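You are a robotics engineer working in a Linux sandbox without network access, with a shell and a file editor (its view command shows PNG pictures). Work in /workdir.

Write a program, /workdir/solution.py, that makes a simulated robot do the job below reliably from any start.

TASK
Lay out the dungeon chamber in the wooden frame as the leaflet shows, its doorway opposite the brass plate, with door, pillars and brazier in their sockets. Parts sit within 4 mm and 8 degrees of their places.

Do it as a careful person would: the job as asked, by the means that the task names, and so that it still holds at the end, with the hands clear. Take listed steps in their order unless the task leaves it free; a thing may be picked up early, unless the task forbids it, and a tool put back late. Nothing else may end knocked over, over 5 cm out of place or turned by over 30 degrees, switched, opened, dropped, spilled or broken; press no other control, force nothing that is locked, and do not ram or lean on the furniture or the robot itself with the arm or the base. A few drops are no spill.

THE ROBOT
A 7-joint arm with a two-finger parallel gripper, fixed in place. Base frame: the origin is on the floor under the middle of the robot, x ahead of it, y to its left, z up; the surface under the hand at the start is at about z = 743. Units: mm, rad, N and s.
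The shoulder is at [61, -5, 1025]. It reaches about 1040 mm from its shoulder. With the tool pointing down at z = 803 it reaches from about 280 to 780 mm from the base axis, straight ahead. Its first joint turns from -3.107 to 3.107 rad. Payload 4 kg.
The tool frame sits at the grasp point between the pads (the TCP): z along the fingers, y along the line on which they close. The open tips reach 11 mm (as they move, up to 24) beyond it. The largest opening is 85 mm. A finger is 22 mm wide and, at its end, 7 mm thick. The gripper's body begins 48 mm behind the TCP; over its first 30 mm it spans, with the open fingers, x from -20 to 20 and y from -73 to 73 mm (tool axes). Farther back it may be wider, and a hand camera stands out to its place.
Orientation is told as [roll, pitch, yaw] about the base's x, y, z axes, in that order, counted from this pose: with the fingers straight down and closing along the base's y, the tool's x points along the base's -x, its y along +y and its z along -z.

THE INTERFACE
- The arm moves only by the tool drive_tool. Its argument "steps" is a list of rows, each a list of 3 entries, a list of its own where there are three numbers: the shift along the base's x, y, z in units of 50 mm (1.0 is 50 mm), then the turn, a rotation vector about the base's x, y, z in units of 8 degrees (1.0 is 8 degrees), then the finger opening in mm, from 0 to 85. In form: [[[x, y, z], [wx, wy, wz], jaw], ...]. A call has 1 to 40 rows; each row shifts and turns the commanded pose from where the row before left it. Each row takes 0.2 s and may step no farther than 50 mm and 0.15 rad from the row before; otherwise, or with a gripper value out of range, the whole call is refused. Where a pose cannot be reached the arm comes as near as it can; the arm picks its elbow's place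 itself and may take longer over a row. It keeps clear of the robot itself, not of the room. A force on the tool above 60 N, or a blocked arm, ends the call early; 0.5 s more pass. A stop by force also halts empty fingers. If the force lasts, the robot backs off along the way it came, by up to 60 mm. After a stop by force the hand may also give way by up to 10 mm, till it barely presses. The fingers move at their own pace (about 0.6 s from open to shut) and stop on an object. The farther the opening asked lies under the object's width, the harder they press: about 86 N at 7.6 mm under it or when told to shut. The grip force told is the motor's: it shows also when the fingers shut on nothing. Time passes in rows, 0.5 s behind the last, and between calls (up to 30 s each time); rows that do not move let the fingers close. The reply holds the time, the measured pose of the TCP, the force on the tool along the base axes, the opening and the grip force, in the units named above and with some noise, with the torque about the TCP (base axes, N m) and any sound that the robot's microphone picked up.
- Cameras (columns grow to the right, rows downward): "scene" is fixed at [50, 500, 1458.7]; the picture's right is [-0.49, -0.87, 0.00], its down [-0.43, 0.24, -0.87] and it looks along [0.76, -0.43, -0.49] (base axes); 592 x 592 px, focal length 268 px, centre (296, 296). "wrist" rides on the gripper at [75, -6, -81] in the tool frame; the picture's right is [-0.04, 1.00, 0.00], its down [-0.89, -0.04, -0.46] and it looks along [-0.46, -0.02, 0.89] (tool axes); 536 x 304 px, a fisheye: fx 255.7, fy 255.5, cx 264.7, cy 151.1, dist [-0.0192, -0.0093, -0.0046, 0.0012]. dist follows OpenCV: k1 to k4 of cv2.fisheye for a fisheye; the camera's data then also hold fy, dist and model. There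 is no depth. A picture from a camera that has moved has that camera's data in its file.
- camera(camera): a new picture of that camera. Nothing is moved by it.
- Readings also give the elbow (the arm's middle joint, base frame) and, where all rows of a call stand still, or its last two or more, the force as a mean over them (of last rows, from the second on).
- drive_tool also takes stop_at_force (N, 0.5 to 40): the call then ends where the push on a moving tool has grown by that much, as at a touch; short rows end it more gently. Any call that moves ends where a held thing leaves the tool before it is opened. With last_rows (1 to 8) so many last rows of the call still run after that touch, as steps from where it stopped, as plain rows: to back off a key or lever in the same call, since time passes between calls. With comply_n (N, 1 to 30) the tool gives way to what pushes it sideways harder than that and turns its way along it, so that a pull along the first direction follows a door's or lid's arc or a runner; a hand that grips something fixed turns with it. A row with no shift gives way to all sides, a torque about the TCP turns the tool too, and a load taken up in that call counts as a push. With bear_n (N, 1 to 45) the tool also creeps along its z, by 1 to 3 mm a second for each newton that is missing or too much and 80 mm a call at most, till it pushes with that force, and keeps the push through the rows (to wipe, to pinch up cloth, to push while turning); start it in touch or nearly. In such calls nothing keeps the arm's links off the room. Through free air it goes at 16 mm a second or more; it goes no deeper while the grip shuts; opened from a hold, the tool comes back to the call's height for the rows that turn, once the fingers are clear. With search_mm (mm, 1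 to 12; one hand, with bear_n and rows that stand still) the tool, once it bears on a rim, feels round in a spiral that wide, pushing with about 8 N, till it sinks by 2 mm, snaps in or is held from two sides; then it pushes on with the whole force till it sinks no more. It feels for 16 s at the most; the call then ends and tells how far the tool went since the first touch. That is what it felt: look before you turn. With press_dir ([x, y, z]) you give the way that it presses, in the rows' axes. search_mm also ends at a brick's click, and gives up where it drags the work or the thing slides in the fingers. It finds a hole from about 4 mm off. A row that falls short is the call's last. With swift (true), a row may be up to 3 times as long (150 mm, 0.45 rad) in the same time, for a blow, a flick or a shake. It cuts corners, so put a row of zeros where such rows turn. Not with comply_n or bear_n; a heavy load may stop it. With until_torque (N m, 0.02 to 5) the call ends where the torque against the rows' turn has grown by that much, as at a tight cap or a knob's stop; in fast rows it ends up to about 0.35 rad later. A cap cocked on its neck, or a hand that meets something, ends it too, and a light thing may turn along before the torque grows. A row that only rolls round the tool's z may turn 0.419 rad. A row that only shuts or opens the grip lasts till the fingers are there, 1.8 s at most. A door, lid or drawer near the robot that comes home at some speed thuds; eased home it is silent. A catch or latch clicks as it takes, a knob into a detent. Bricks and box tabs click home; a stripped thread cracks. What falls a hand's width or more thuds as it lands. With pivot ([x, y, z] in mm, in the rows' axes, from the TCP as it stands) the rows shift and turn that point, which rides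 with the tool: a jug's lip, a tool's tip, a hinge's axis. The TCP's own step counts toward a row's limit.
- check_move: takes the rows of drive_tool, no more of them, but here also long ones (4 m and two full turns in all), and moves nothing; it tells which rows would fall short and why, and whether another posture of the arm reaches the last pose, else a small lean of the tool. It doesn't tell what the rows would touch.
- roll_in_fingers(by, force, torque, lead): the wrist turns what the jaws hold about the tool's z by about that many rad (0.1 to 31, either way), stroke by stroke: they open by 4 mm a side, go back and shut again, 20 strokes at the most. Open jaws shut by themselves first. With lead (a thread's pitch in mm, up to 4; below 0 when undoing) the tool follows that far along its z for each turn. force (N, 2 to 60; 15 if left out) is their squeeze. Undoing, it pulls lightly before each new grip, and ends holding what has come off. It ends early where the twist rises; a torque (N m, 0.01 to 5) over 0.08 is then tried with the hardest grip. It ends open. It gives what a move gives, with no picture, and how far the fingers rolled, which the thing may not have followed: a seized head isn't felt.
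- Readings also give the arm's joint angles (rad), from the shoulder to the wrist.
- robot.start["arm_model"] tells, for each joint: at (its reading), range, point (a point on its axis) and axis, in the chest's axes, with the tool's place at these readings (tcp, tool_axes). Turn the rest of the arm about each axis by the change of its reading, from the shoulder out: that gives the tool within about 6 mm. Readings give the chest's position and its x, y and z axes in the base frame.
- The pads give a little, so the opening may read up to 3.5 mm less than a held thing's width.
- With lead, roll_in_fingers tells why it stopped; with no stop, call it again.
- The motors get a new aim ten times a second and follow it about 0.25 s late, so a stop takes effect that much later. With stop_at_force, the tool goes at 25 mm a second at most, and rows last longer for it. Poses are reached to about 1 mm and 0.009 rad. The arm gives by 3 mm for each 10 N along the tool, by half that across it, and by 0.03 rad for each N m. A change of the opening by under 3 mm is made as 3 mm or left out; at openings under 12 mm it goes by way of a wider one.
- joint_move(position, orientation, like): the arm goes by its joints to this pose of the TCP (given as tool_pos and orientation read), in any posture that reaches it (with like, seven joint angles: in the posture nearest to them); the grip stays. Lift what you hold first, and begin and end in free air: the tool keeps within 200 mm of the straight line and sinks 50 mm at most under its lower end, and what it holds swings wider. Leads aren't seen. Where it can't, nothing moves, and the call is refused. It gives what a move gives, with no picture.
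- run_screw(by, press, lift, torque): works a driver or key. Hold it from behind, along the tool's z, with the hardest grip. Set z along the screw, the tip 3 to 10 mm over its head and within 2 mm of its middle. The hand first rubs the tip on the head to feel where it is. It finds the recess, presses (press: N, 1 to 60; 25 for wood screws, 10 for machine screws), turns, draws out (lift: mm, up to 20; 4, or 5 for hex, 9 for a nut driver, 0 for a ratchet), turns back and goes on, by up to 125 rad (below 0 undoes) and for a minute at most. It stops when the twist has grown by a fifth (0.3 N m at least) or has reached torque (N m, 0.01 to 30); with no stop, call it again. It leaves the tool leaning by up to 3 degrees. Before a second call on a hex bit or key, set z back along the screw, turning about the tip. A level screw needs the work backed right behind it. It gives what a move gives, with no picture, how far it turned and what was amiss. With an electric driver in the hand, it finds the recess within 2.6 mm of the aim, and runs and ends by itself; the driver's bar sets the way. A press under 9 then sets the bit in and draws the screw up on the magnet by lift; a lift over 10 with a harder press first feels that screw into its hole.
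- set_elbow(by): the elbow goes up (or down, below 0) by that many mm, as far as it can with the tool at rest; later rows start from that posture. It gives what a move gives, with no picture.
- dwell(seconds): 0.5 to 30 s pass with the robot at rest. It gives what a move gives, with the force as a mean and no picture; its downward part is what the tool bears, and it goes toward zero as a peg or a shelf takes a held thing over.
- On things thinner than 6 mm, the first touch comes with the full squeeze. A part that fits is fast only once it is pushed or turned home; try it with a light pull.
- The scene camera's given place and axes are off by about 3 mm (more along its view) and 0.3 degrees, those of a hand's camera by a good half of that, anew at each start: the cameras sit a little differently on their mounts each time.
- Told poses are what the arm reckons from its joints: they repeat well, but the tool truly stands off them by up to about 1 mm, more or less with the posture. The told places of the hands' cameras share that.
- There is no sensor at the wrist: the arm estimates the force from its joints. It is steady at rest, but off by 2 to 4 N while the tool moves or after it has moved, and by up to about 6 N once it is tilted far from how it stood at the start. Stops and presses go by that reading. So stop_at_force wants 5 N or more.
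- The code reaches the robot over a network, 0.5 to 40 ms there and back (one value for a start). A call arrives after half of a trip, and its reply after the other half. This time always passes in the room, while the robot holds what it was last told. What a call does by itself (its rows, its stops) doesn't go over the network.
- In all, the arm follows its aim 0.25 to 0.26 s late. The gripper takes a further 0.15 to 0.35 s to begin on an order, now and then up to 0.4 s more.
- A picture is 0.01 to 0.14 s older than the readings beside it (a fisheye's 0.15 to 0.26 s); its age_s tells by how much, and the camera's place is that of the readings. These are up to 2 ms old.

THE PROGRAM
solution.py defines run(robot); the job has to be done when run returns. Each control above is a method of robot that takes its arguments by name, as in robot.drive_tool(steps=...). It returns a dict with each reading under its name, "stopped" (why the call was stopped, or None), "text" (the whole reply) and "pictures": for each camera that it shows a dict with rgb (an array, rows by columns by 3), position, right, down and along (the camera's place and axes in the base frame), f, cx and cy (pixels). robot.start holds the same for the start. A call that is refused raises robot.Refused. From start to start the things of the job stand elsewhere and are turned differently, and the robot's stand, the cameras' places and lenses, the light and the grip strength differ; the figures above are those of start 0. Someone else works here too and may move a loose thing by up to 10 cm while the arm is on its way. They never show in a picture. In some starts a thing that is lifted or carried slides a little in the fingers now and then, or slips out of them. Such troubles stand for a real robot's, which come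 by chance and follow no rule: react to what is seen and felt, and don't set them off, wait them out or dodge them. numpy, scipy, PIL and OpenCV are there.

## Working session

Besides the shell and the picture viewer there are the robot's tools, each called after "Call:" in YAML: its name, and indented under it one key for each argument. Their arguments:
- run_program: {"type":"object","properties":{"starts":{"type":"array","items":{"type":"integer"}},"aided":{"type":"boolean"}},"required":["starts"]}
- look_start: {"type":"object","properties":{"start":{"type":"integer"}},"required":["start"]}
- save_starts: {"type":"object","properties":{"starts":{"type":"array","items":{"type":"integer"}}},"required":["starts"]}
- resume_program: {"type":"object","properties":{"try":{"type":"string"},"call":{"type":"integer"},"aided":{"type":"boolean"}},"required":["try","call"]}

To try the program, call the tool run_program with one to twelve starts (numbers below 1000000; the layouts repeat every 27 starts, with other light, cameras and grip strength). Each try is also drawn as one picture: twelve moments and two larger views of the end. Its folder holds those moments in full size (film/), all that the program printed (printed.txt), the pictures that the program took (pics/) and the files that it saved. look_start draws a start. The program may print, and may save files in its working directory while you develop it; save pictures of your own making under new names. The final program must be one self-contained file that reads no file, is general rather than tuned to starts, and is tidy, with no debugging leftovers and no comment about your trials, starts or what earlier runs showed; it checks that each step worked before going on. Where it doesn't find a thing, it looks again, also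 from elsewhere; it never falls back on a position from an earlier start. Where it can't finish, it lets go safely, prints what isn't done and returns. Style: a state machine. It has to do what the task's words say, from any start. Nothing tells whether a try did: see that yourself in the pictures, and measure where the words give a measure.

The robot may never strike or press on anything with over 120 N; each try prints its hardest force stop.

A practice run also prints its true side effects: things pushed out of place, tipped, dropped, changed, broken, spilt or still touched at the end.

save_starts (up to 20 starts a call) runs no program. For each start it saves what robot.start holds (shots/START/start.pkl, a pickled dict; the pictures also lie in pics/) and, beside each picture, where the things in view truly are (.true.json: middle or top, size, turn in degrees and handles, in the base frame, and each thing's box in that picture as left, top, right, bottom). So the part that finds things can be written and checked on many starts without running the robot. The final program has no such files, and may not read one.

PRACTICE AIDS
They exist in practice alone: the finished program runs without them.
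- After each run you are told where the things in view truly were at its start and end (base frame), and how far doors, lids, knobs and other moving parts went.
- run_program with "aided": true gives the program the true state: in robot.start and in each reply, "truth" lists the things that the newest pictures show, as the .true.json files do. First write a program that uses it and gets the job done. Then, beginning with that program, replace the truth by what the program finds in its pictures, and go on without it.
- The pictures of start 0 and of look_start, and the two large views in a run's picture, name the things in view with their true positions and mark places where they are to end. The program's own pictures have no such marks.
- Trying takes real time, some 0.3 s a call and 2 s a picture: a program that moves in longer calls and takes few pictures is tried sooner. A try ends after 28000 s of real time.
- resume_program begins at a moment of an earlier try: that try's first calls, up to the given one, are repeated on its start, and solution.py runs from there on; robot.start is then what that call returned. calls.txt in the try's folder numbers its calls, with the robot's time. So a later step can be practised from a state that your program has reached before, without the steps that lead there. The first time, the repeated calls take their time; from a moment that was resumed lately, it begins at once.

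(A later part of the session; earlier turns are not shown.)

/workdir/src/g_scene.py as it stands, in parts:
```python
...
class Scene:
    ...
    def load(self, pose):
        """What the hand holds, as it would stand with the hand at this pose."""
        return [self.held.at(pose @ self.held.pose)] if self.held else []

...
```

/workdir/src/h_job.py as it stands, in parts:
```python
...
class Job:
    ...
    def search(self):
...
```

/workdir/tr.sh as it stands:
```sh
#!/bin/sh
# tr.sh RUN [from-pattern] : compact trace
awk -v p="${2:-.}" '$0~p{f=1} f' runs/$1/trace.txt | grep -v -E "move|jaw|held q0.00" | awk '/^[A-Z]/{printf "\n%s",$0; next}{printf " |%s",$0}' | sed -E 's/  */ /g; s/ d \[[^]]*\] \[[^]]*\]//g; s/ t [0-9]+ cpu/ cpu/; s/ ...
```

Call:
run_program:
  starts: [81,82,83,84,85,86,87,88,89,90,91,92]
  aided: true

```text
start 81: the program ran to its end; ended at 422 s after 231 calls; force stops 0; side effects: none; picture: runs/026_start81/film.png
truly, at the start (base frame, mm): terrain frame middle [615.0, 48.0, 752.0], turned -89.0 degrees; red banner tile middle [476.0, 278.0, 764.0], turned -157.0 degrees; blue banner tile middle [551.0, -228.0, 764.0], turned -98.0 degrees; doorway tile middle [701.0, -165.0, 764.0], turned -77.0 degrees; dais tile middle [606.0, 390.0, 755.0], turned -28.0 degrees; well tile middle [588.0, -133.0, 764.0], turned -33.0 degrees; stair tile middle [747.0, 290.0, 764.0], turned -8.0 degrees; arched door middle [671.0, -271.0, 770.0], turned 22.0 degrees; stone pillar middle [699.0, -327.0, 769.0], turned -82.0 degrees; stone pillar middle [686.0, 346.0, 769.0], turned -110.0 degrees; brazier middle [665.0, 289.0, 764.0], turned -83.0 degrees
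truly, at the end (base frame, mm): terrain frame middle [615.0, 48.0, 752.0], turned -89.0 degrees; red banner tile middle [638.0, 118.0, 775.0], turned -89.0 degrees; blue banner tile middle [639.0, -22.0, 775.0], turned -90.0 degrees; doorway tile middle [662.0, 48.0, 775.0], turned -89.0 degrees; dais tile middle [615.0, 48.0, 766.0], turned 91.0 degrees; well tile middle [567.0, 94.0, 775.0], turned -89.0 degrees; stair tile middle [569.0, 2.0, 775.0], turned -89.0 degrees; arched door middle [675.0, 48.0, 785.0], turned 91.0 degrees; stone pillar middle [627.0, 106.0, 784.0], turned 1.0 degrees; stone pillar middle [627.0, -11.0, 784.0], turned 90.0 degrees; brazier middle [615.0, 48.0, 795.0], turned -89.0 degrees; leaflet middle [928.0, 151.0, 872.0], turned -95.0 degrees
The chamber is laid out.
{'approach': 10, 'miss': 1} cpu 90

start 82: the program ran to its end; ended at 502 s after 257 calls; force stops 0; side effects: none; picture: runs/026_start82/film.png
truly, at the start (base frame, mm): terrain frame middle [611.0, 159.0, 745.0], turned -80.0 degrees; red banner tile middle [741.0, 382.0, 759.0], turned -47.0 degrees; blue banner tile middle [446.0, 290.0, 759.0], turned 1.0 degrees; doorway tile middle [536.0, -43.0, 759.0], turned -7.0 degrees; dais tile middle [501.0, 487.0, 749.0], turned -19.0 degrees; well tile middle [525.0, -125.0, 759.0], turned -178.0 degrees; stair tile middle [684.0, -34.0, 759.0], turned -95.0 degrees; arched door middle [620.0, 437.0, 766.0], turned -95.0 degrees; stone pillar middle [656.0, -175.0, 765.0], turned -79.0 degrees; stone pillar middle [613.0, -132.0, 765.0], turned -95.0 degrees; brazier middle [704.0, 536.0, 759.0], turned -87.0 degrees
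truly, at the end (base frame, mm): terrain frame middle [611.0, 159.0, 745.0], turned -80.0 degrees; red banner tile middle [624.0, 242.0, 772.0], turned -80.0 degrees; blue banner tile middle [651.0, 85.0, 772.0], turned -81.0 degrees; doorway tile middle [663.0, 169.0, 772.0], turned -80.0 degrees; dais tile middle [611.0, 160.0, 762.0], turned 99.0 degrees; well tile middle [550.0, 203.0, 772.0], turned -80.0 degrees; stair tile middle [567.0, 99.0, 772.0], turned -80.0 degrees; arched door middle [678.0, 172.0, 783.0], turned -80.0 degrees; stone pillar middle [636.0, 96.0, 782.0], turned 9.0 degrees; stone pillar middle [613.0, 227.0, 782.0], turned 9.0 degrees; brazier middle [612.0, 160.0, 794.0], turned -81.0 degrees; leaflet middle [942.0, 129.0, 865.0], turned -90.0 degrees
The chamber is laid out.
{'approach': 13, 'search': 1} cpu 116

start 83: the program ran to its end; ended at 424 s after 233 calls; force stops 0; side effects: none; picture: runs/026_start83/film.png
truly, at the start (base frame, mm): terrain frame middle [636.0, -21.0, 747.0], turned -114.0 degrees; red banner tile middle [771.0, 139.0, 759.0], turned -81.0 degrees; blue banner tile middle [426.0, -259.0, 759.0], turned -139.0 degrees; doorway tile middle [530.0, 69.0, 759.0], turned 63.0 degrees; dais tile middle [658.0, 300.0, 750.0], turned 0.0 degrees; well tile middle [681.0, -271.0, 759.0], turned 59.0 degrees; stair tile middle [583.0, -266.0, 759.0], turned -35.0 degrees; arched door middle [764.0, 250.0, 765.0], turned -108.0 degrees; stone pillar middle [564.0, -341.0, 764.0], turned -84.0 degrees; stone pillar middle [606.0, 160.0, 764.0], turned -96.0 degrees; brazier middle [522.0, -326.0, 759.0], turned -124.0 degrees
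truly, at the end (base frame, mm): terrain frame middle [707.0, -70.0, 747.0], turned -114.0 degrees; red banner tile middle [758.0, -16.0, 770.0], turned -114.0 degrees; blue banner tile middle [700.0, -145.0, 770.0], turned -114.0 degrees; doorway tile middle [750.0, -89.0, 770.0], turned -114.0 degrees; dais tile middle [708.0, -70.0, 761.0], turned 66.0 degrees; well tile middle [684.0, -8.0, 770.0], turned -114.0 degrees; stair tile middle [646.0, -94.0, 770.0], turned -114.0 degrees; arched door middle [762.0, -94.0, 780.0], turned -114.0 degrees; stone pillar middle [742.0, -21.0, 779.0], turned -24.0 degrees; stone pillar middle [694.0, -129.0, 779.0], turned -24.0 degrees; brazier middle [708.0, -70.0, 790.0], turned -114.0 degrees; leaflet middle [928.0, -86.0, 864.0], turned -91.0 degrees
The chamber is laid out.
{'approach': 10, 'search_frame': 1} cpu 76

start 84: the program ran to its end; ended at 522 s after 272 calls; force stops 0; side effects: none; picture: runs/026_start84/film.png
truly, at the start (base frame, mm): terrain frame middle [625.0, 39.0, 751.0], turned -105.0 degrees; red banner tile middle [507.0, 208.0, 764.0], turned -174.0 degrees; blue banner tile middle [586.0, -222.0, 764.0], turned -84.0 degrees; doorway tile middle [715.0, -273.0, 764.0], turned -84.0 degrees; dais tile middle [614.0, 295.0, 754.0], turned 2.0 degrees; well tile middle [557.0, -323.0, 764.0], turned 19.0 degrees; stair tile middle [794.0, 201.0, 764.0], turned 17.0 degrees; arched door middle [824.0, 277.0, 770.0], turned -127.0 degrees; stone pillar middle [660.0, -334.0, 769.0], turned -90.0 degrees; stone pillar middle [629.0, -391.0, 769.0], turned -91.0 degrees; brazier middle [673.0, 192.0, 764.0], turned -119.0 degrees
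truly, at the end (base frame, mm): terrain frame middle [625.0, 39.0, 751.0], turned -105.0 degrees; red banner tile middle [669.0, 105.0, 776.0], turned -105.0 degrees; blue banner tile middle [630.0, -40.0, 776.0], turned -105.0 degrees; doorway tile middle [673.0, 26.0, 776.0], turned -105.0 degrees; dais tile middle [626.0, 40.0, 766.0], turned 75.0 degrees; well tile middle [590.0, 101.0, 776.0], turned -105.0 degrees; stair tile middle [564.0, 4.0, 776.0], turned -105.0 degrees; arched door middle [687.0, 22.0, 786.0], turned -105.0 degrees; stone pillar middle [655.0, 96.0, 785.0], turned -15.0 degrees; stone pillar middle [621.0, -25.0, 785.0], turned -16.0 degrees; brazier middle [627.0, 40.0, 796.0], turned -106.0 degrees; leaflet middle [935.0, -121.0, 879.0], turned -90.0 degrees
The chamber is laid out.
{'approach': 15, 'lost': 2, 'search': 2} cpu 111

start 85: the program ran to its end; ended at 542 s after 193 calls; force stops 0; side effects: none; picture: runs/026_start85/film.png
truly, at the start (base frame, mm): terrain frame middle [638.0, -52.0, 750.0], turned -85.0 degrees; red banner tile middle [810.0, 176.0, 763.0], turned -112.0 degrees; blue banner tile middle [680.0, -262.0, 763.0], turned -1.0 degrees; doorway tile middle [420.0, -259.0, 763.0], turned 172.0 degrees; dais tile middle [626.0, 292.0, 754.0], turned 1.0 degrees; well tile middle [572.0, -252.0, 763.0], turned 28.0 degrees; stair tile middle [459.0, 203.0, 763.0], turned -93.0 degrees; arched door middle [573.0, -330.0, 770.0], turned -173.0 degrees; stone pillar middle [715.0, 289.0, 769.0], turned -99.0 degrees; stone pillar middle [660.0, -351.0, 769.0], turned -132.0 degrees; brazier middle [661.0, 134.0, 763.0], turned -138.0 degrees
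truly, at the end (base frame, mm): terrain frame middle [638.0, -52.0, 750.0], turned -85.0 degrees; red banner tile middle [810.0, 176.0, 763.0], turned -112.0 degrees; blue banner tile middle [680.0, -262.0, 763.0], turned -1.0 degrees; doorway tile middle [420.0, -259.0, 763.0], turned 172.0 degrees; dais tile middle [626.0, 292.0, 754.0], turned 1.0 degrees; well tile middle [572.0, -252.0, 763.0], turned 28.0 degrees; stair tile middle [459.0, 203.0, 763.0], turned -93.0 degrees; arched door middle [573.0, -330.0, 770.0], turned -173.0 degrees; stone pillar middle [715.0, 289.0, 769.0], turned -99.0 degrees; stone pillar middle [660.0, -351.0, 769.0], turned -132.0 degrees; brazier middle [661.0, 134.0, 763.0], turned -138.0 degrees; leaflet middle [897.0, -139.0, 866.0], turned -83.0 degrees
Not done: red banner tile, blue banner tile, doorway tile, dais tile, well tile, stair tile, door, left pillar, right pillar, brazier
{'approach': 21, 'search': 20} cpu 376

start 86: the program ran to its end; ended at 591 s after 309 calls; force stops 0; side effects: none; picture: runs/026_start86/film.png
truly, at the start (base frame, mm): terrain frame middle [640.0, 82.0, 742.0], turned -75.0 degrees; red banner tile middle [790.0, 251.0, 756.0], turned -84.0 degrees; blue banner tile middle [469.0, -192.0, 756.0], turned -91.0 degrees; doorway tile middle [701.0, -147.0, 756.0], turned -120.0 degrees; dais tile middle [546.0, 498.0, 746.0], turned -32.0 degrees; well tile middle [472.0, 251.0, 756.0], turned 110.0 degrees; stair tile middle [568.0, -103.0, 756.0], turned 149.0 degrees; arched door middle [698.0, 429.0, 763.0], turned -100.0 degrees; stone pillar middle [740.0, -243.0, 762.0], turned -68.0 degrees; stone pillar middle [650.0, 324.0, 762.0], turned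 -74.0 degrees; brazier middle [667.0, -251.0, 756.0], turned -114.0 degrees; leaflet middle [936.0, -29.0, 873.0], turned -82.0 degrees
truly, at the end (base frame, mm): terrain frame middle [640.0, 82.0, 742.0], turned -75.0 degrees; red banner tile middle [646.0, 165.0, 768.0], turned -75.0 degrees; blue banner tile middle [687.0, 13.0, 768.0], turned -75.0 degrees; doorway tile middle [691.0, 97.0, 768.0], turned -75.0 degrees; dais tile middle [641.0, 83.0, 759.0], turned -75.0 degrees; well tile middle [576.0, 119.0, 768.0], turned -75.0 degrees; stair tile middle [603.0, 19.0, 768.0], turned -75.0 degrees; arched door middle [705.0, 101.0, 779.0], turned -75.0 degrees; stone pillar middle [637.0, 150.0, 778.0], turned -165.0 degrees; stone pillar middle [671.0, 22.0, 778.0], turned -165.0 degrees; brazier middle [640.0, 83.0, 790.0], turned -74.0 degrees; leaflet middle [936.0, -29.0, 873.0], turned -82.0 degrees
The chamber is laid out.
{'approach': 13, 'search': 2, 'lost': 1, 'miss': 6, 'put_aside': 1} cpu 135

start 87: the program ran to its end; ended at 456 s after 247 calls; force stops 0; side effects: none; picture: runs/026_start87/film.png
truly, at the start (base frame, mm): terrain frame middle [630.0, 102.0, 751.0], turned -66.0 degrees; red banner tile middle [751.0, -162.0, 765.0], turned 7.0 degrees; blue banner tile middle [746.0, 314.0, 765.0], turned 106.0 degrees; doorway tile middle [440.0, -144.0, 765.0], turned -7.0 degrees; dais tile middle [618.0, 433.0, 755.0], turned 6.0 degrees; well tile middle [611.0, -108.0, 765.0], turned 11.0 degrees; stair tile middle [547.0, 310.0, 765.0], turned -78.0 degrees; arched door middle [770.0, 419.0, 772.0], turned -63.0 degrees; stone pillar middle [572.0, -307.0, 771.0], turned -83.0 degrees; stone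 pillar middle [628.0, 321.0, 771.0], turned -84.0 degrees; brazier middle [676.0, -256.0, 765.0], turned -119.0 degrees
truly, at the end (base frame, mm): terrain frame middle [630.0, 102.0, 751.0], turned -67.0 degrees; red banner tile middle [623.0, 187.0, 777.0], turned -67.0 degrees; blue banner tile middle [687.0, 39.0, 777.0], turned -67.0 degrees; doorway tile middle [679.0, 123.0, 777.0], turned -67.0 degrees; dais tile middle [631.0, 103.0, 767.0], turned -67.0 degrees; well tile middle [560.0, 130.0, 777.0], turned -66.0 degrees; stair tile middle [603.0, 33.0, 777.0], turned -66.0 degrees; arched door middle [693.0, 129.0, 789.0], turned -67.0 degrees; stone pillar middle [616.0, 170.0, 787.0], turned -156.0 degrees; stone pillar middle [669.0, 46.0, 787.0], turned -156.0 degrees; brazier middle [631.0, 103.0, 800.0], turned -67.0 degrees; leaflet middle [952.0, 28.0, 865.0], turned -97.0 degrees
The chamber is laid out.
{'approach': 11, 'lost': 1, 'search': 1, 'miss': 1} cpu 80

start 88: the program ran to its end; ended at 618 s after 318 calls; force stops 0; side effects: none; picture: runs/026_start88/film.png
truly, at the start (base frame, mm): terrain frame middle [676.0, 133.0, 753.0], turned -84.0 degrees; red banner tile middle [521.0, -197.0, 767.0], turned 104.0 degrees; blue banner tile middle [746.0, 337.0, 767.0], turned 130.0 degrees; doorway tile middle [765.0, -119.0, 767.0], turned -85.0 degrees; dais tile middle [521.0, 450.0, 756.0], turned -38.0 degrees; well tile middle [553.0, -67.0, 767.0], turned 12.0 degrees; stair tile middle [454.0, 295.0, 767.0], turned -76.0 degrees; arched door middle [650.0, -264.0, 773.0], turned 108.0 degrees; stone pillar middle [557.0, 352.0, 772.0], turned -112.0 degrees; stone pillar middle [738.0,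 454.0, 772.0], turned -53.0 degrees; brazier middle [679.0, -79.0, 767.0], turned -69.0 degrees
truly, at the end (base frame, mm): terrain frame middle [676.0, 133.0, 753.0], turned -84.0 degrees; red banner tile middle [695.0, 215.0, 779.0], turned -84.0 degrees; blue banner tile middle [712.0, 57.0, 779.0], turned -84.0 degrees; doorway tile middle [728.0, 138.0, 779.0], turned -84.0 degrees; dais tile middle [676.0, 133.0, 769.0], turned 96.0 degrees; well tile middle [618.0, 181.0, 779.0], turned -84.0 degrees; stair tile middle [629.0, 76.0, 779.0], turned -84.0 degrees; arched door middle [743.0, 140.0, 790.0], turned -84.0 degrees; stone pillar middle [697.0, 69.0, 789.0], turned -83.0 degrees; stone pillar middle [684.0, 201.0, 789.0], turned 6.0 degrees; brazier middle [676.0, 133.0, 801.0], turned -83.0 degrees; leaflet middle [984.0, 113.0, 869.0], turned -79.0 degrees
The chamber is laid out.
{'approach': 14, 'search': 2, 'lost': 1, 'miss': 3, 'put_aside': 1} cpu 154

start 89: the program ran to its end; ended at 523 s after 301 calls; force stops 0; side effects: none; picture: runs/026_start89/film.png
truly, at the start (base frame, mm): terrain frame middle [625.0, 89.0, 750.0], turned -79.0 degrees; red banner tile middle [743.0, 336.0, 763.0], turned -40.0 degrees; blue banner tile middle [531.0, -238.0, 763.0], turned -43.0 degrees; doorway tile middle [730.0, -146.0, 763.0], turned -94.0 degrees; dais tile middle [463.0, 401.0, 753.0], turned -13.0 degrees; well tile middle [440.0, 230.0, 763.0], turned -64.0 degrees; stair tile middle [433.0, -1.0, 763.0], turned -30.0 degrees; arched door middle [627.0, -102.0, 770.0], turned -74.0 degrees; stone pillar middle [573.0, 490.0, 769.0], turned -44.0 degrees; stone pillar middle [654.0, -173.0, 769.0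], turned -118.0 degrees; brazier middle [587.0, 333.0, 763.0], turned -95.0 degrees
truly, at the end (base frame, mm): terrain frame middle [625.0, 89.0, 750.0], turned -79.0 degrees; red banner tile middle [637.0, 172.0, 776.0], turned -79.0 degrees; blue banner tile middle [666.0, 16.0, 776.0], turned -79.0 degrees; doorway tile middle [678.0, 98.0, 776.0], turned -79.0 degrees; dais tile middle [463.0, 401.0, 753.0], turned -13.0 degrees; well tile middle [440.0, 230.0, 763.0], turned -64.0 degrees; stair tile middle [433.0, -1.0, 763.0], turned -30.0 degrees; arched door middle [627.0, -102.0, 770.0], turned -74.0 degrees; stone pillar middle [573.0, 490.0, 769.0], turned -44.0 degrees; stone pillar middle [654.0, -173.0, 769.0], turned -118.0 degrees; brazier middle [587.0, 333.0, 763.0], turned -95.0 degrees
Not done: dais tile, well tile, stair tile, door, left pillar, right pillar, brazier
{'approach': 29, 'search': 24} cpu 243

start 90: the program ran to its end; ended at 471 s after 270 calls; force stops 0; side effects: none; picture: runs/026_start90/film.png
truly, at the start (base frame, mm): terrain frame middle [631.0, 13.0, 752.0], turned -47.0 degrees; red banner tile middle [582.0, 252.0, 765.0], turned 164.0 degrees; blue banner tile middle [462.0, -117.0, 765.0], turned 103.0 degrees; doorway tile middle [786.0, 265.0, 765.0], turned 32.0 degrees; dais tile middle [492.0, 339.0, 756.0], turned 26.0 degrees; well tile middle [713.0, -184.0, 765.0], turned -67.0 degrees; stair tile middle [529.0, -277.0, 765.0], turned 165.0 degrees; arched door middle [675.0, 203.0, 771.0], turned -163.0 degrees; stone pillar middle [640.0, 375.0, 770.0], turned -61.0 degrees; stone pillar middle [682.0, -363.0, 770.0], turned -108.0 degrees; brazier middle [582.0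, -190.0, 765.0], turned -79.0 degrees
truly, at the end (base frame, mm): terrain frame middle [631.0, 13.0, 752.0], turned -47.0 degrees; red banner tile middle [600.0, 81.0, 776.0], turned -47.0 degrees; blue banner tile middle [697.0, -22.0, 776.0], turned -47.0 degrees; doorway tile middle [666.0, 45.0, 776.0], turned -47.0 degrees; dais tile middle [632.0, 14.0, 767.0], turned -47.0 degrees; well tile middle [564.0, 15.0, 776.0], turned -47.0 degrees; stair tile middle [629.0, -54.0, 776.0], turned -47.0 degrees; arched door middle [676.0, 54.0, 786.0], turned 133.0 degrees; stone pillar middle [681.0, -22.0, 785.0], turned -137.0 degrees; stone pillar middle [600.0, 65.0, 785.0], turned 133.0 degrees; brazier middle [632.0, 14.0, 796.0], turned -47.0 degrees; leaflet middle [978.0, 40.0, 870.0], turned -92.0 degrees
The chamber is laid out.
{'approach': 11, 'miss': 6, 'put_aside': 1} cpu 80

start 91: the program ran to its end; ended at 458 s after 256 calls; force stops 0; side effects: none; picture: runs/026_start91/film.png
truly, at the start (base frame, mm): terrain frame middle [618.0, 85.0, 752.0], turned -88.0 degrees; red banner tile middle [735.0, 255.0, 766.0], turned -94.0 degrees; blue banner tile middle [578.0, 301.0, 766.0], turned 137.0 degrees; doorway tile middle [524.0, -203.0, 766.0], turned 16.0 degrees; dais tile middle [487.0, 431.0, 755.0], turned 10.0 degrees; well tile middle [579.0, -118.0, 766.0], turned -2.0 degrees; stair tile middle [713.0, -164.0, 766.0], turned -86.0 degrees; arched door middle [769.0, 368.0, 772.0], turned -58.0 degrees; stone pillar middle [641.0, -171.0, 771.0], turned -94.0 degrees; stone pillar middle [693.0, 316.0, 771.0], turned -47.0 degrees; brazier middle [669.0, -362.0, 766.0], turned -104.0 degrees
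truly, at the end (base frame, mm): terrain frame middle [618.0, 85.0, 752.0], turned -88.0 degrees; red banner tile middle [641.0, 166.0, 778.0], turned -88.0 degrees; blue banner tile middle [648.0, 6.0, 778.0], turned -88.0 degrees; doorway tile middle [672.0, 86.0, 778.0], turned -88.0 degrees; dais tile middle [617.0, 85.0, 768.0], turned 92.0 degrees; well tile middle [562.0, 137.0, 778.0], turned -88.0 degrees; stair tile middle [567.0, 30.0, 778.0], turned -88.0 degrees; arched door middle [687.0, 87.0, 789.0], turned -88.0 degrees; stone pillar middle [634.0, 19.0, 788.0], turned -178.0 degrees; stone pillar middle [629.0, 152.0, 788.0], turned 2.0 degrees; brazier middle [618.0, 85.0, 801.0], turned -89.0 degrees; leaflet middle [952.0, 62.0, 882.0], turned -84.0 degrees
The chamber is laid out.
{'approach': 11, 'miss': 3} cpu 84

start 92: the program ran to its end; ended at 419 s after 227 calls; force stops 0; side effects: none; picture: runs/026_start92/film.png
truly, at the start (base frame, mm): terrain frame middle [632.0, 52.0, 750.0], turned -127.0 degrees; red banner tile middle [755.0, 220.0, 763.0], turned -100.0 degrees; blue banner tile middle [738.0, -227.0, 763.0], turned -172.0 degrees; doorway tile middle [549.0, -161.0, 763.0], turned -179.0 degrees; dais tile middle [598.0, 359.0, 753.0], turned -14.0 degrees; well tile middle [562.0, 244.0, 763.0], turned -117.0 degrees; stair tile middle [529.0, -239.0, 763.0], turned -170.0 degrees; arched door middle [603.0, -279.0, 769.0], turned -132.0 degrees; stone pillar middle [703.0, 338.0, 768.0], turned -107.0 degrees; stone pillar middle [598.0, -399.0, 768.0], turned -140.0 degrees; brazier middle [626.0, 227.0, 763.0], turned -110.0 degrees
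truly, at the end (base frame, mm): terrain frame middle [632.0, 52.0, 750.0], turned -127.0 degrees; red banner tile middle [698.0, 97.0, 775.0], turned -127.0 degrees; blue banner tile middle [608.0, -23.0, 775.0], turned -127.0 degrees; doorway tile middle [673.0, 22.0, 775.0], turned -127.0 degrees; dais tile middle [633.0, 51.0, 765.0], turned 53.0 degrees; well tile middle [623.0, 122.0, 775.0], turned -127.0 degrees; stair tile middle [563.0, 41.0, 775.0], turned -127.0 degrees; arched door middle [684.0, 14.0, 785.0], turned -127.0 degrees; stone pillar middle [605.0, -6.0, 784.0], turned -37.0 degrees; stone pillar middle [681.0, 94.0, 784.0], turned -37.0 degrees; brazier middle [633.0, 51.0, 796.0], turned -127.0 degrees; leaflet middle [975.0, 97.0, 866.0], turned -100.0 degrees
The chamber is laid out.
{'approach': 10} cpu 94
```

```bash
cd /workdir && cp -r src bak/src_026; ./tr.sh 026_start85 "FIND_PARTS" 1100 | head -2;  ./tr.sh 026_start85 "NEXT_STEP" 260 | sed -E 's/ banner tile//g' | head -14; grep -E 'move|!!' runs/026_start85/trace.txt | head -8; echo; ./tr.sh 026_start89 "PLAN .dais" 260 | head -14;  awk '/PLAN .dais/{f=1} f' runs/026_start89/trace.txt | grep -E 'move|!!' | head
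```

```text
FIND_PARTS [None] call 27 cpu 8 | see red banner tile True q0.68 err [ 0.2 -1.8 -0.1] yaw -0.2 tilt 0/0 | see blue banner tile True q0.62 err [-0.5 -0.8 0. ] yaw 0.0 tilt 0/0 | see doorway tile True q0.66 err [ 0. -0.1 -0.5] yaw -0.3 tilt 0/0 | see dais tile True q0.56 err [ 0.8 -0.7 -1.1] yaw -0.1 tilt 0/0 | see well tile True q0.70 err [ 0.1 -0.6 -0.1] yaw 0.6 tilt 0/0 | see stair tile True q0.68 err [-0.2 0.4 -0.2] yaw -0.0 tilt 0/0 | see door True q0.64 err [-0.9 -0.3 -0.9] yaw 0.4 tilt 0/0 | see brazier True q0.59 err [ 0.8 -0.9 -0.2] yaw -1.8 tilt 0/0 | see left pillar True q0.61 err [-1.2 -0.9 -0.9] yaw 0.3 tilt 0/0 | see right pillar True q0.59 err [ 0.9 -0.9 -0.9] yaw -1.5 tilt 0/0 | scale 1.003 1.002 mount [ 0.9 -0.2 1.6] [-0.3 -3.3 0.1] leaflet [ 894.9 -134.3 862.6] -82

NEXT_STEP [None] call 30 cpu 52
PLAN [red] call 30 cpu 52 | cost 8.6 width 9.8 hold [-19.1 3.3 38.2] stopover None q [-0.3 1.2 0. 0.7 0.3 1. -0.9] tilt 0
APPROACH [red] call 30 cpu 52 | !! stop 31 None OUT OF REACH
BLOCKED [red] call 31 cpu 52
SEARCH [red] call 32 cpu 52 | !! stop 33 None OUT OF REACH | !! stop 35 None OUT OF REACH | !! stop 37 None OUT OF REACH | see brazier True q0.66 err [ 0.4 -0.9 -0.2] yaw -1.6 tilt 0/0 | see right pillar True q0.56 err [ 0.6 0.2 -0.9] yaw -0.1 tilt
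PLAN [red] call 38 cpu 75 | cost 12.2 width 9.8 hold [-19.1 -0.1 46.6] stopover [460. 380. 740.1] q [-0.3 1.2 0. 0.7 0.3 1. -0.9] tilt 0
APPROACH [red] call 38 cpu 76 | !! stop 39 None OUT OF REACH
BLOCKED [red] call 39 cpu 76
SEARCH [red] call 40 cpu 76 | !! stop 41 None OUT OF REACH | !! stop 43 None OUT OF REACH | !! stop 45 None OUT OF REACH | see brazier True q0.59 err [ 0.4 -0.5 -0.2] yaw 1.4 tilt 0/0 | see right pillar True q0.63 err [ 0.2 0.6 -0.9] yaw 0.4 tilt 0
PLAN [red] call 46 cpu 88 | cost 14.3 width 9.8 hold [-19.1 2.3 37.6] stopover [460. 380. 740.1] q [-0.4 1.1 0. 1. 0.8 0.6 -1.4] tilt 0
APPROACH [red] call 46 cpu 88 | !! stop 47 None OUT OF REACH
BLOCKED [red] call 47 cpu 88
SEARCH [red] call 48 cpu 88 | !! stop 49 None OUT OF REACH | !! stop 51 None OUT OF REACH | !! stop 53 None OUT OF REACH | see brazier True q0.61 err [-0.5 -0.3 -0.2] yaw -0.1 tilt 0/0 | see right pillar True q0.58 err [ 0.3 1.1 -0.8] yaw 0.0 tilt 
   !! stop 6 None OUT OF REACH
     move  False  off [ -1.3 -55.1  -0.2] F [ 0.7  1.7 -0.4]
   !! stop 8 None OUT OF REACH
     move  False  off [-134.8 -124.4   18. ] F [-3.1  0.6 -0.3]
     move 6.0 False stopped off [ 1.   0.  33.1] F [0.4 2.8 1.7]
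   !! stop 31 None OUT OF REACH
     move  False  off [-11.2 -21.5  21.5] F [-0.2 -0.3  1.9]
   !! stop 33 None OUT OF REACH


PLAN [dais tile] call 137 cpu 115 | cost 0.0 width 31.2 hold [-0. 0. 38.1] stopover None q [-0.8 0.9 0. 1.4 0. 0.9 -1. ] tilt 0
APPROACH [dais tile] call 137 cpu 115 | !! stop 139 None OUT OF REACH
BLOCKED [dais tile] call 139 cpu 115 | !! stop 140 None OUT OF REACH
SEARCH [dais tile] call 140 cpu 115 | !! stop 141 None OUT OF REACH | !! stop 143 None OUT OF REACH | !! stop 145 None OUT OF REACH | see right pillar True q0.57 err [-0.6 0.5 0.2] yaw 2.0 tilt 0/0 | see dais tile True q0.69 err [ 0.3 -1. 1.8] yaw -0.4 tilt 0/
PLAN [dais tile] call 146 cpu 121 | cost 0.0 width 31.2 hold [-0. 0. 38.1] stopover None q [-0.8 0.9 0. 1.4 0. 0.9 2.1] tilt 0
APPROACH [dais tile] call 146 cpu 121 | !! stop 147 None OUT OF REACH
BLOCKED [dais tile] call 147 cpu 121 | !! stop 148 None OUT OF REACH
SEARCH [dais tile] call 148 cpu 121 | !! stop 149 None OUT OF REACH | !! stop 151 None OUT OF REACH | !! stop 153 None OUT OF REACH | see right pillar True q0.64 err [0.4 0.9 0.2] yaw 1.3 tilt 0/0 | see well tile True q0.70 err [0.6 0.6 1.1] yaw 0.0 tilt 0/0 |
PLAN [dais tile] call 154 cpu 126 | cost 1.0 width 45.8 hold [ 0. 0. 36.3] stopover None q [-0.8 0.9 0. 1.4 0. 0.9 0.5] tilt 0
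APPROACH [dais tile] call 154 cpu 126 | !! stop 155 None OUT OF REACH
BLOCKED [dais tile] call 155 cpu 126 | !! stop 156 None OUT OF REACH
SEARCH [dais tile] call 156 cpu 126 | !! stop 157 None OUT OF REACH | !! stop 159 None OUT OF REACH | !! stop 161 None OUT OF REACH | see right pillar True q0.65 err [0.2 1.1 0.1] yaw 1.3 tilt 0/0 | see well tile True q0.77 err [0.1 1. 0.5] yaw 0.0 tilt 0/0 | 
PLAN [dais tile] call 162 cpu 131 | cost 1.0 width 45.8 hold [ 0. 0. 36.3] stopover None q [-0.8 0.9 0. 1.4 0. 0.9 -2.6] tilt 0
   !! stop 139 None OUT OF REACH
     move  False  off [  88.8 -123.4    1.4] F [ 0.  -0.8 -1.1]
   !! stop 140 None OUT OF REACH
     move  False  off [  0.2  -1.7 -10.4] F [-0.2 -0.3 -0.5]
   !! stop 141 None OUT OF REACH
     move  False  off [  90.6 -122.8   14.7] F [-0.6 -0.8  0. ]
   !! stop 143 None OUT OF REACH
     move  False  off [  86.5 -120.2   15.5] F [-0.5 -1.  -0.3]
   !! stop 145 None OUT OF REACH
     move  False  off [  86.7 -123.2   15.1] F [-0.4 -0.8 -0.6]
```

```bash
cd /workdir && cat > jq.py <<'E'
import pickle,sys,numpy as np,re
np.set_printoptions(precision=2,suppress=True,linewidth=200)
st,C=pickle.load(open(f'runs/{sys.argv[1]}/rec.pkl','rb')); a,b=map(int,sys.argv[2:4])
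if a<=1: print('start',st['joint angles'],st['tool_pos'],st['orientation'])
for i in range(a,b+1):
    n,k,r=C[i-1]
    if n!='camera': print(i,n[:5],len(k.get('steps',[])),np.array(r['joint angles']),np.rint(r['tool_pos']),np.array(r['orientation']),'OUT'*('out of reach' in r['text']))
if len(sys.argv)>4: print(C[int(sys.argv[4])-1][2]['text'][:900])
E
python3 jq.py 026_start85 1 40 6; python3 jq.py 026_start89 118 142 139; python3 -c "
import pickle;print(pickle.load(open('runs/026_start89/rec.pkl','rb'))[0]['arm_model']['range'])"; grep -c "OUT OF" runs/0{14,18,23,26}*/trace.txt | grep -v ':0'
```

```text
start [2.232, -0.913, 1.29, 1.646, 0.881, 1.744, 2.246] [460.0, -9.5, 1036.7] [0.002, 0.0, 0.0]
1 drive 3 [ 2.23 -0.91  1.29  1.65  0.88  1.74  2.25] [ 460.  -10. 1037.] [0. 0. 0.] 
2 drive 30 [ 2.01 -0.59  2.2   1.54  0.53  1.17 -0.36] [ 498. -244.  979.] [0.   0.1  2.68] 
4 drive 9 [ 2.45 -0.47  2.03  1.77  0.51  1.1  -0.48] [488.  56. 978.] [ 0.    0.1  -3.04] 
6 drive 9 [ 3.06 -1.    1.58  1.42  1.07  1.57 -0.83] [499. 306. 978.] [-0.    0.1  -2.61] OUT
8 drive 6 [ 3.06 -1.    1.59  1.42  1.08  1.57 -0.83] [502. 308. 978.] [-0.    0.11 -2.62] OUT
10 drive 6 [ 2.75 -1.04  1.61  1.53  1.37  1.28 -0.89] [654. 192. 960.] [-0.    0.42 -2.86] 
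12 drive 8 [ 2.25 -1.03  1.57  1.62  1.35  1.27 -0.89] [652. -72. 961.] [-0.    0.42  3.03] 
14 drive 7 [ 1.98 -1.09  1.62  1.4   1.36  1.28 -0.73] [ 638. -310.  960.] [-0.01  0.42  2.68] 
16 drive 18 [ 2.48 -1.03  1.93  1.31  0.96  1.41 -2.69] [625. -62. 890.] [-0.01  0.    0.94] 
18 drive 18 [ 2.49 -1.21  1.66  1.19  1.21  1.63 -0.64] [647. -66. 891.] [ 0.01 -0.    3.04] 
20 drive 18 [ 2.5  -1.31  1.46  1.26  1.36  1.74  1.35] [638. -43. 892.] [ 0.01 -0.   -1.14] 
22 drive 16 [ 2.48 -1.29  1.64  1.3   1.28  1.58 -0.54] [638. -52. 846.] [-0.    0.   -3.05] 
24 drive 3 [ 2.48 -1.29  1.64  1.3   1.28  1.58 -0.54] [638. -52. 846.] [-0.    0.   -3.05] 
25 drive 37 [ 2.47 -1.38  1.71  1.35  1.35  1.48 -0.56] [639. -52. 776.] [-0.    0.   -3.05] 
26 drive 2 [ 2.47 -1.37  1.7   1.35  1.34  1.49 -0.56] [638. -52. 787.] [-0.    0.   -3.05] 
28 drive 5 [ 2.48 -1.27  1.65  1.29  1.26  1.58 -0.52] [638. -52. 857.] [-0.    0.   -3.04] 
29 drive 8 [ 2.3  -0.98  1.41  1.67  1.57  1.2  -0.99] [ 699.    0. 1070.] [-0.    0.75 -3.14] 
31 drive 9 [ 3.06 -1.36  1.58  0.92  1.78  1.51 -1.19] [795. 175. 880.] [-0.02  0.42  2.79] OUT
32 drive 5 [ 3.06 -1.3   1.57  0.95  1.75  1.56 -1.2 ] [780. 179. 917.] [-0.02  0.43  2.79] 
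33 drive 15 [ 3.06 -1.28  1.68  0.84  1.56  1.49 -1.6 ] [788. 172. 901.] [-0.21  0.27  2.26] OUT
35 drive 11 [ 3.06 -1.29  1.67  0.8   1.55  1.49 -1.46] [791. 170. 898.] [-0.17  0.27  2.37] OUT
37 drive 26 [ 3.06 -1.3   1.67  0.79  1.55  1.49 -1.22] [793. 170. 895.] [-0.11  0.3   2.62] OUT
39 drive 3 [ 3.06 -1.31  1.63  0.79  1.59  1.5  -1.22] [793. 170. 893.] [-0.11  0.3   2.62] OUT
40 drive 5 [ 3.06 -1.25  1.61  0.81  1.56  1.55 -1.23] [780. 172. 932.] [-0.11  0.3   2.62] 
clock: 12.6
tool_pos: [498.9, 306.3, 977.7]
orientation: [-0.004, 0.101, -2.614]
force: [0.7, 1.7, -0.4]
moment: [-0.23, 0.12, -0.19]
width: 85.3
grip_force: 0.1
joint angles: [3.058, -1.0, 1.58, 1.424, 1.075, 1.571, -0.829]
elbow: [410.0, -18.0, 1257.9]
out of reach, approached as far as the arm can: row 7 (row 7: joint 1 at its end (1 is at the shoulder); short by 16.0 mm and 0.035 rad)
joints allow a turn about the tool's z of: [2.269, -3.84]
chest position: [0.0, -0.1, 1024.7]
chest axes: [[1.0, 0.0, 0.0], [0.0, 1.0, 0.0], [0.0, 0.0, 1.0]]
118 drive 3 [ 2.68 -1.18  1.9   1.07  1.08  1.52 -0.34] [676.  -3. 861.] [ 0.01 -0.02 -2.95] 
119 drive 16 [ 2.71 -1.29  2.12  0.4   0.96  1.62 -1.55] [ 746. -181.  861.] [-0.01  0.    1.5 ] 
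121 drive 3 [ 2.66 -1.38  2.13  0.53  0.99  1.47 -1.61] [ 747. -184.  779.] [-0.    0.    1.49] 
123 drive 3 [ 2.67 -1.38  2.13  0.52  0.99  1.48 -1.61] [ 747. -184.  779.] [-0.    0.    1.49] 
124 drive 7 [ 2.71 -1.28  2.1   0.39  0.98  1.64 -1.54] [ 748. -184.  873.] [-0.02  0.    1.49] 
125 drive 8 [ 2.87 -1.14  2.08  0.91  0.92  1.48 -1.88] [704.  67. 873.] [-0.   -0.    1.76] 
127 drive 4 [ 2.86 -1.2   2.13  1.    0.94  1.35 -1.92] [700.  67. 807.] [0.   0.   1.76] 
129 drive 2 [ 2.86 -1.21  2.14  1.    0.94  1.34 -1.92] [701.  65. 801.] [ 0.01 -0.    1.76] 
130 drive 13 [ 2.86 -1.23  2.14  1.    0.95  1.33 -1.92] [702.  66. 791.] [ 0.01 -0.    1.76] 
131 drive 5 [ 2.86 -1.22  2.14  1.    0.95  1.32 -1.93] [702.  66. 791.] [0.   0.   1.76] 
132 drive 2 [ 2.86 -1.22  2.14  1.01  0.96  1.32 -1.93] [702.  66. 792.] [0.   0.   1.75] 
133 drive 5 [ 2.87 -1.23  2.14  0.98  0.95  1.34 -1.92] [703.  66. 791.] [0.01 0.   1.75] 
134 drive 8 [ 2.87 -1.23  2.14  0.99  0.95  1.34 -1.92] [704.  66. 791.] [0.01 0.   1.76] 
135 drive 3 [ 2.87 -1.23  2.14  0.98  0.95  1.35 -1.92] [703.  65. 791.] [0.01 0.01 1.76] 
136 drive 5 [ 2.88 -1.19  2.12  0.93  0.93  1.43 -1.89] [703.  65. 831.] [0.02 0.01 1.76] 
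138 drive 3 [ 2.89 -1.16  2.1   0.89  0.91  1.48 -1.87] [703.  65. 860.] [0.02 0.01 1.76] 
139 drive 12 [ 3.06 -1.28  1.61  1.34  1.27  1.61 -1.92] [552. 278. 859.] [ 0.01 -0.    2.48] OUT
140 drive 5 [ 3.06 -1.26  1.54  1.31  1.28  1.68 -1.92] [553. 276. 889.] [ 0.   -0.    2.48] OUT
141 drive 7 [ 3.06 -1.24  1.57  1.31  1.24  1.65 -1.93] [552. 278. 889.] [ 0.   -0.    2.46] OUT
clock: 287.5
tool_pos: [552.1, 277.8, 859.4]
orientation: [0.01, -0.003, 2.48]
force: [0.0, -0.8, -1.1]
moment: [0.2, -0.15, 0.13]
width: 45.2
grip_force: 0.1
joint angles: [3.063, -1.279, 1.606, 1.339, 1.272, 1.613, -1.922]
elbow: [461.0, -19.9, 1152.1]
out of reach, approached as far as the arm can: row 8 (row 8: joint 1 at its end (1 is at the shoulder); short by 40.0 mm and 0.105 rad)
joints allow a turn about the tool's z of: [1.047, -4.887]
chest position: [0.0, -0.1, 1024.7]
chest axes: [[1.0, 0.0, 0.0], [0.0, 1.0, 0.0], [0.0, 0.0, 1.0]]
[[-3.05433, 3.05433], [-2.19911, 2.19911], [-3.05433, 3.05433], [0.03491, 2.53073], [-3.05433, 3.05433], [-2.04204, 2.04204], [-3.05433, 3.05433]]
runs/026_start85/trace.txt:87
runs/026_start89/trace.txt:109
```

```bash
cd /workdir && cat > sp.py <<'E'
import pickle,glob,numpy as np,re
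np.set_printoptions(precision=2,suppress=True,linewidth=200,sign=' ',floatmode='fixed')
S={}
for p in glob.glob('shots/*/start.pkl'): S[int(p.split('/')[1])]=pickle.load(open(p,'rb'))
for p in glob.glob('runs/02[36]*/rec.pkl'): S.setdefault(int(re.search(r'start(\d+)',p).group(1)),pickle.load(open(p,'rb'))[0])
import sys
for k in sorted(S):
    if k>=int(sys.argv[1]): print(k,np.array(S[k]['joint angles']),np.rint(S[k]['tool_pos']).astype(int))
E
python3 sp.py 0; python3 jq.py 026_start81 1 14; python3 -c "
import pickle;print(pickle.load(open('runs/026_start81/rec.pkl','rb'))[0]['arm_model'])"
```

```text
0 [ 0.15  0.24  0.67  1.49 -0.15  1.46 -2.62] [ 440 -139 1088]
1 [ 0.77  0.37 -0.06  1.40  0.02  1.37  2.31] [  377   334  1045]
2 [ 0.41  0.48 -0.28  1.35  0.13  1.33  2.46] [  471   271  1014]
3 [ 0.15  0.48  0.76  1.45 -0.33  1.34 -2.51] [ 508 -153 1013]
4 [ 0.49  0.47 -0.23  1.32  0.10  1.36  2.43] [  459   291  1025]
5 [-0.02  0.33 -0.66  1.77  0.22  1.11  2.43] [ 403  179  976]
6 [-0.13  0.50  0.63  1.38 -0.29  1.36 -2.38] [ 487 -240 1016]
7 [-0.04  0.38 -0.69  1.50  0.25  1.35  2.47] [  449   182  1041]
8 [ 0.57  0.30 -0.19  1.66  0.06  1.18  2.36] [ 370  272  997]
9 [-0.78  0.30  0.04  1.64 -0.01  1.20 -2.32] [ 350 -301 1004]
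10 [-0.44  0.35  0.33  1.54 -0.11  1.28 -2.37] [ 407 -273 1018]
11 [-0.54  0.43 -1.14  1.53  0.39  1.43  2.52] [  450    93  1059]
27 [ 0.15  0.54  0.76  1.47 -0.38  1.28 -2.50] [ 522 -149  981]
28 [ 0.64  0.35 -0.14  1.59  0.05  1.21  2.35] [  379   293  1000]
29 [-0.48  0.54 -0.96  1.48  0.45  1.35  2.63] [  510    50  1014]
30 [ 0.38  0.52  0.79  1.41 -0.37  1.37 -2.73] [ 544  -45 1013]
31 [-0.82  0.69 -1.61  1.48  0.69  1.67  2.41] [  460    13  1079]
32 [ 0.44  0.34 -0.25  1.38  0.08  1.44  2.45] [  423   256  1071]
33 [ 0.28  0.50 -0.38  1.38  0.19  1.29  2.47] [  485   244  1002]
34 [ 0.90  0.36  0.04  1.37 -0.02  1.40  2.29] [  357   352  1056]
35 [-0.33  0.32 -0.97  1.60  0.27  1.36  2.47] [  418   146  1052]
36 [ 0.52  0.46 -0.18  1.27  0.08  1.42  2.45] [  459   290  1047]
37 [-0.13  0.60 -0.83  1.40  0.44  1.33  2.43] [ 518  166  994]
38 [-0.54  0.45 -1.24  1.45  0.43  1.54  2.46] [  448   102  1089]
58 [ 0.33  0.53  0.75  1.48 -0.37  1.27 -2.68] [539 -65 981]
62 [-0.22  0.61 -0.87  1.40  0.46  1.35  2.48] [ 526  134  997]
81 [ 0.53  0.46 -0.18  1.28  0.08  1.41  2.44] [  456   293  1044]
82 [ 0.19  0.52 -0.49  1.39  0.24  1.29  2.45] [ 492  230  997]
83 [ 0.01  0.26 -0.62  1.68  0.15  1.25  2.48] [  394   184  1026]
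84 [ 0.05  0.45  0.73  1.39 -0.30  1.41 -2.47] [ 495 -187 1039]
85 [ 2.23 -0.91  1.29  1.65  0.88  1.74  2.25] [ 460  -10 1037]
86 [ 0.19  0.54  0.74  1.48 -0.37  1.26 -2.56] [ 528 -126  978]
87 [-0.04  0.42 -0.69  1.55  0.28  1.27  2.45] [  454   185  1009]
88 [-0.24  0.59 -0.88  1.37  0.46  1.38  2.50] [  529   127  1010]
89 [ 2.14 -0.76  1.41  1.51  0.76  1.72  2.50] [ 468  -44 1076]
90 [-0.10  0.49  0.63  1.36 -0.28  1.38 -2.42] [ 494 -226 1025]
91 [ 0.58  0.29 -0.11  1.38  0.03  1.48  2.45] [  400   265  1091]
92 [-0.54  0.45 -1.08  1.53  0.40  1.40  2.57] [  468    74  1045]
start [0.527, 0.457, -0.178, 1.278, 0.079, 1.412, 2.442] [456.0, 293.4, 1044.1] [0.0, 0.0, 0.0]
1 drive 3 [ 0.53  0.46 -0.18  1.28  0.08  1.41  2.44] [ 456.  293. 1044.] [0. 0. 0.] 
2 drive 30 [-0.06  0.5   0.72  1.53 -0.38  1.15  0.38] [ 497. -246.  980.] [-0.01  0.1   2.67] 
4 drive 9 [ 0.52  0.3   0.52  1.76 -0.18  1.02  0.15] [488.  54. 981.] [ 0.    0.1  -3.04] 
6 drive 9 [ 0.85  0.6   0.29  1.26 -0.18  1.21  0.07] [501. 360. 981.] [-0.    0.1  -2.52] 
8 drive 5 [ 0.79  0.77  0.3   1.09 -0.26  0.89  0.09] [636. 429. 962.] [ 0.    0.42 -2.55] 
10 drive 7 [ 0.54  0.55  0.36  1.51 -0.3   0.71  0.2 ] [652. 190. 964.] [-0.01  0.42 -2.86] 
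12 drive 8 [ 0.17  0.5   0.45  1.61 -0.39  0.69  0.33] [651. -74. 963.] [-0.    0.42  3.03] 
14 drive 7 [-0.21  0.64  0.52  1.38 -0.49  0.81  0.39] [ 636. -310.  964.] [-0.    0.42  2.68] 
{'at': [0.52709, 0.45797, -0.17733, 1.27776, 0.07924, 1.41232, 2.44224], 'range': [[-3.05433, 3.05433], [-2.19911, 2.19911], [-3.05433, 3.05433], [0.03491, 2.53073], [-3.05433, 3.05433], [-2.04204, 2.04204], [-3.05433, 3.05433]], 'point': [[60.0, 0.0, -128.4], [62.7, -4.6, 0.0], [146.3, 36.6, 188.7], [222.6, 88.3, 377.9], [376.2, 225.7, 345.6], [456.1, 293.1, 328.9], [456.1, 293.3, 161.4]], 'axis': [[0.0, 0.0, 1.0], [-0.5031, 0.8642, 0.0], [-0.382, -0.2224, -0.897], [-0.6319, 0.7711, 0.078], [-0.7559, -0.6354, 0.1575], [-0.6435, 0.7655, -0.0003], [-0.0004, 0.0, 1.0]], 'slides': [False, False, False, False, False, False, False], 'tcp': [456.1, 293.3, 19.4], 'tool_axes': [[-1.0, 0.0004, -0.0004], [0.0004, 1.0, 0.0], [0.0004, 0.0, -1.0]]}
```

```bash
cd /workdir && python3 - <<'E'
import pickle,glob,numpy as np,re
np.set_printoptions(precision=1,suppress=True,linewidth=200,sign=' ',floatmode='fixed')
for p in sorted(glob.glob('runs/02[0-36]*/rec.pkl')):
    st,C=pickle.load(open(p,'rb')); Q=np.array([r['joint angles'] for n,k,r in C if 'joint angles' in r])
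    print(p[5:-8],Q[np.linspace(2,len(Q)-1,8).astype(int),2],'min',Q.min(0)[1:6],'max',Q.max(0)[1:6])
E
```

```text
020_start3 [-0.3 -0.4  0.0 -0.4  0.6 -0.5 -0.0 -0.6] min [ 0.4 -0.8  0.4 -1.4  0.3] max [ 1.4  0.6  2.1  0.6  1.9]
021_start10 [-0.4  0.5 -0.6 -0.4 -1.0 -1.0  0.0 -1.2] min [ 0.4 -1.2  0.3 -0.8  0.5] max [ 1.5  0.5  1.8  1.3  1.9]
022_start11 [-0.2 -0.1  0.2 -0.1 -0.2 -0.3 -0.4 -0.7] min [ 0.4 -0.9  0.4 -0.9  0.4] max [ 1.5  0.7  2.0  1.4  2.1]
023_start28 [ 0.6  0.4  0.4 -0.0  0.7  0.4 -0.0  0.8] min [ 0.3 -0.3  0.3 -0.7  0.4] max [ 1.3  0.9  1.8  0.2  1.6]
023_start32 [ 0.4  0.2 -0.2  0.3  0.4  0.6 -0.1  0.8] min [ 0.3 -0.8  0.4 -1.2  0.4] max [ 1.5  1.2  2.1  0.6  2.1]
023_start37 [-0.1 -0.1  0.3 -0.5  0.3 -0.4  0.3 -0.6] min [ 0.3 -0.8  0.4 -0.4  0.4] max [ 1.3  0.5  1.7  0.5  1.6]
023_start38 [-0.5 -0.2 -0.4 -0.6 -0.5 -0.6 -0.6 -0.8] min [ 0.3 -1.2  0.4 -0.2  0.4] max [ 1.3  0.2  1.7  0.7  1.5]
023_start58 [-0.1  0.4  0.2 -0.2 -0.8 -0.3 -0.7 -1.0] min [ 0.3 -1.0  0.3 -0.5  0.3] max [ 1.3  0.8  1.9  0.8  1.5]
023_start62 [-0.2 -0.1  0.1  0.1  0.1 -0.6 -0.2 -0.8] min [ 0.3 -0.9  0.3 -0.2  0.4] max [ 1.3  0.3  2.0  0.6  1.6]
026_start81 [ 0.5  0.4  0.6 -0.0  0.5 -0.1  0.7  0.7] min [ 0.3 -0.3  0.5 -0.7  0.4] max [ 1.2  0.9  1.8  0.2  1.6]
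026_start82 [ 0.2 -0.3 -0.0 -0.4  0.4  0.1  0.3 -0.5] min [ 0.3 -0.5  0.3 -0.4 -0.1] max [ 1.3  0.9  2.0  0.4  1.6]
026_start83 [ 0.0 -0.5  0.1 -0.2 -0.5 -0.3 -0.2 -0.3] min [ 0.3 -0.6  0.4 -0.5  0.4] max [ 1.3  0.5  1.8  0.5  1.6]
026_start84 [-0.1 -0.0  0.3 -0.0 -0.5 -0.4 -0.1 -0.6] min [ 0.3 -0.6  0.3 -0.3  0.4] max [ 1.3  0.7  1.7  1.0  1.6]
026_start85 [ 2.0  1.6  1.6  1.6  1.6  1.7  1.6  1.6] min [-1.5  1.3  0.7  0.5  1.1] max [-0.5  2.2  1.8  2.3  1.7]
026_start86 [-0.1 -0.1  0.1 -0.5 -0.5  0.3  0.2  0.3] min [ 0.3 -0.7  0.4 -0.4  0.4] max [ 1.3  0.7  1.8  0.5  1.5]
026_start87 [-0.0 -0.1  0.1  0.2  0.2  0.2  0.2  0.4] min [ 0.3 -0.8  0.4 -0.3  0.4] max [ 1.3  0.5  1.9  0.6  1.6]
026_start88 [-0.2 -0.3  0.1 -0.6 -0.4 -0.3 -0.5 -0.4] min [ 0.3 -0.9  0.3 -0.5  0.4] max [ 1.3  0.6  1.8  0.5  1.6]
026_start89 [ 2.2  1.7  2.0  2.1  1.5  1.5  1.5  1.6] min [-1.6  1.3  0.4  0.4  0.9] max [-0.4  2.4  2.1  1.5  1.7]
026_start90 [-0.2 -0.3  0.2 -0.2  0.2  0.2 -0.1  0.5] min [ 0.3 -0.7  0.5 -0.4  0.4] max [ 1.2  0.6  2.0  0.5  1.5]
026_start91 [ 0.6  0.4  0.7  0.0  0.2  0.1  0.7  0.8] min [ 0.3 -0.2  0.3 -0.8  0.4] max [ 1.3  1.0  1.8  0.1  1.6]
026_start92 [-0.4 -0.1 -0.3 -0.5 -0.4 -0.5 -0.5 -0.7] min [ 0.3 -1.1  0.4 -0.2  0.4] max [ 1.3  0.3  1.7  0.6  1.5]
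```

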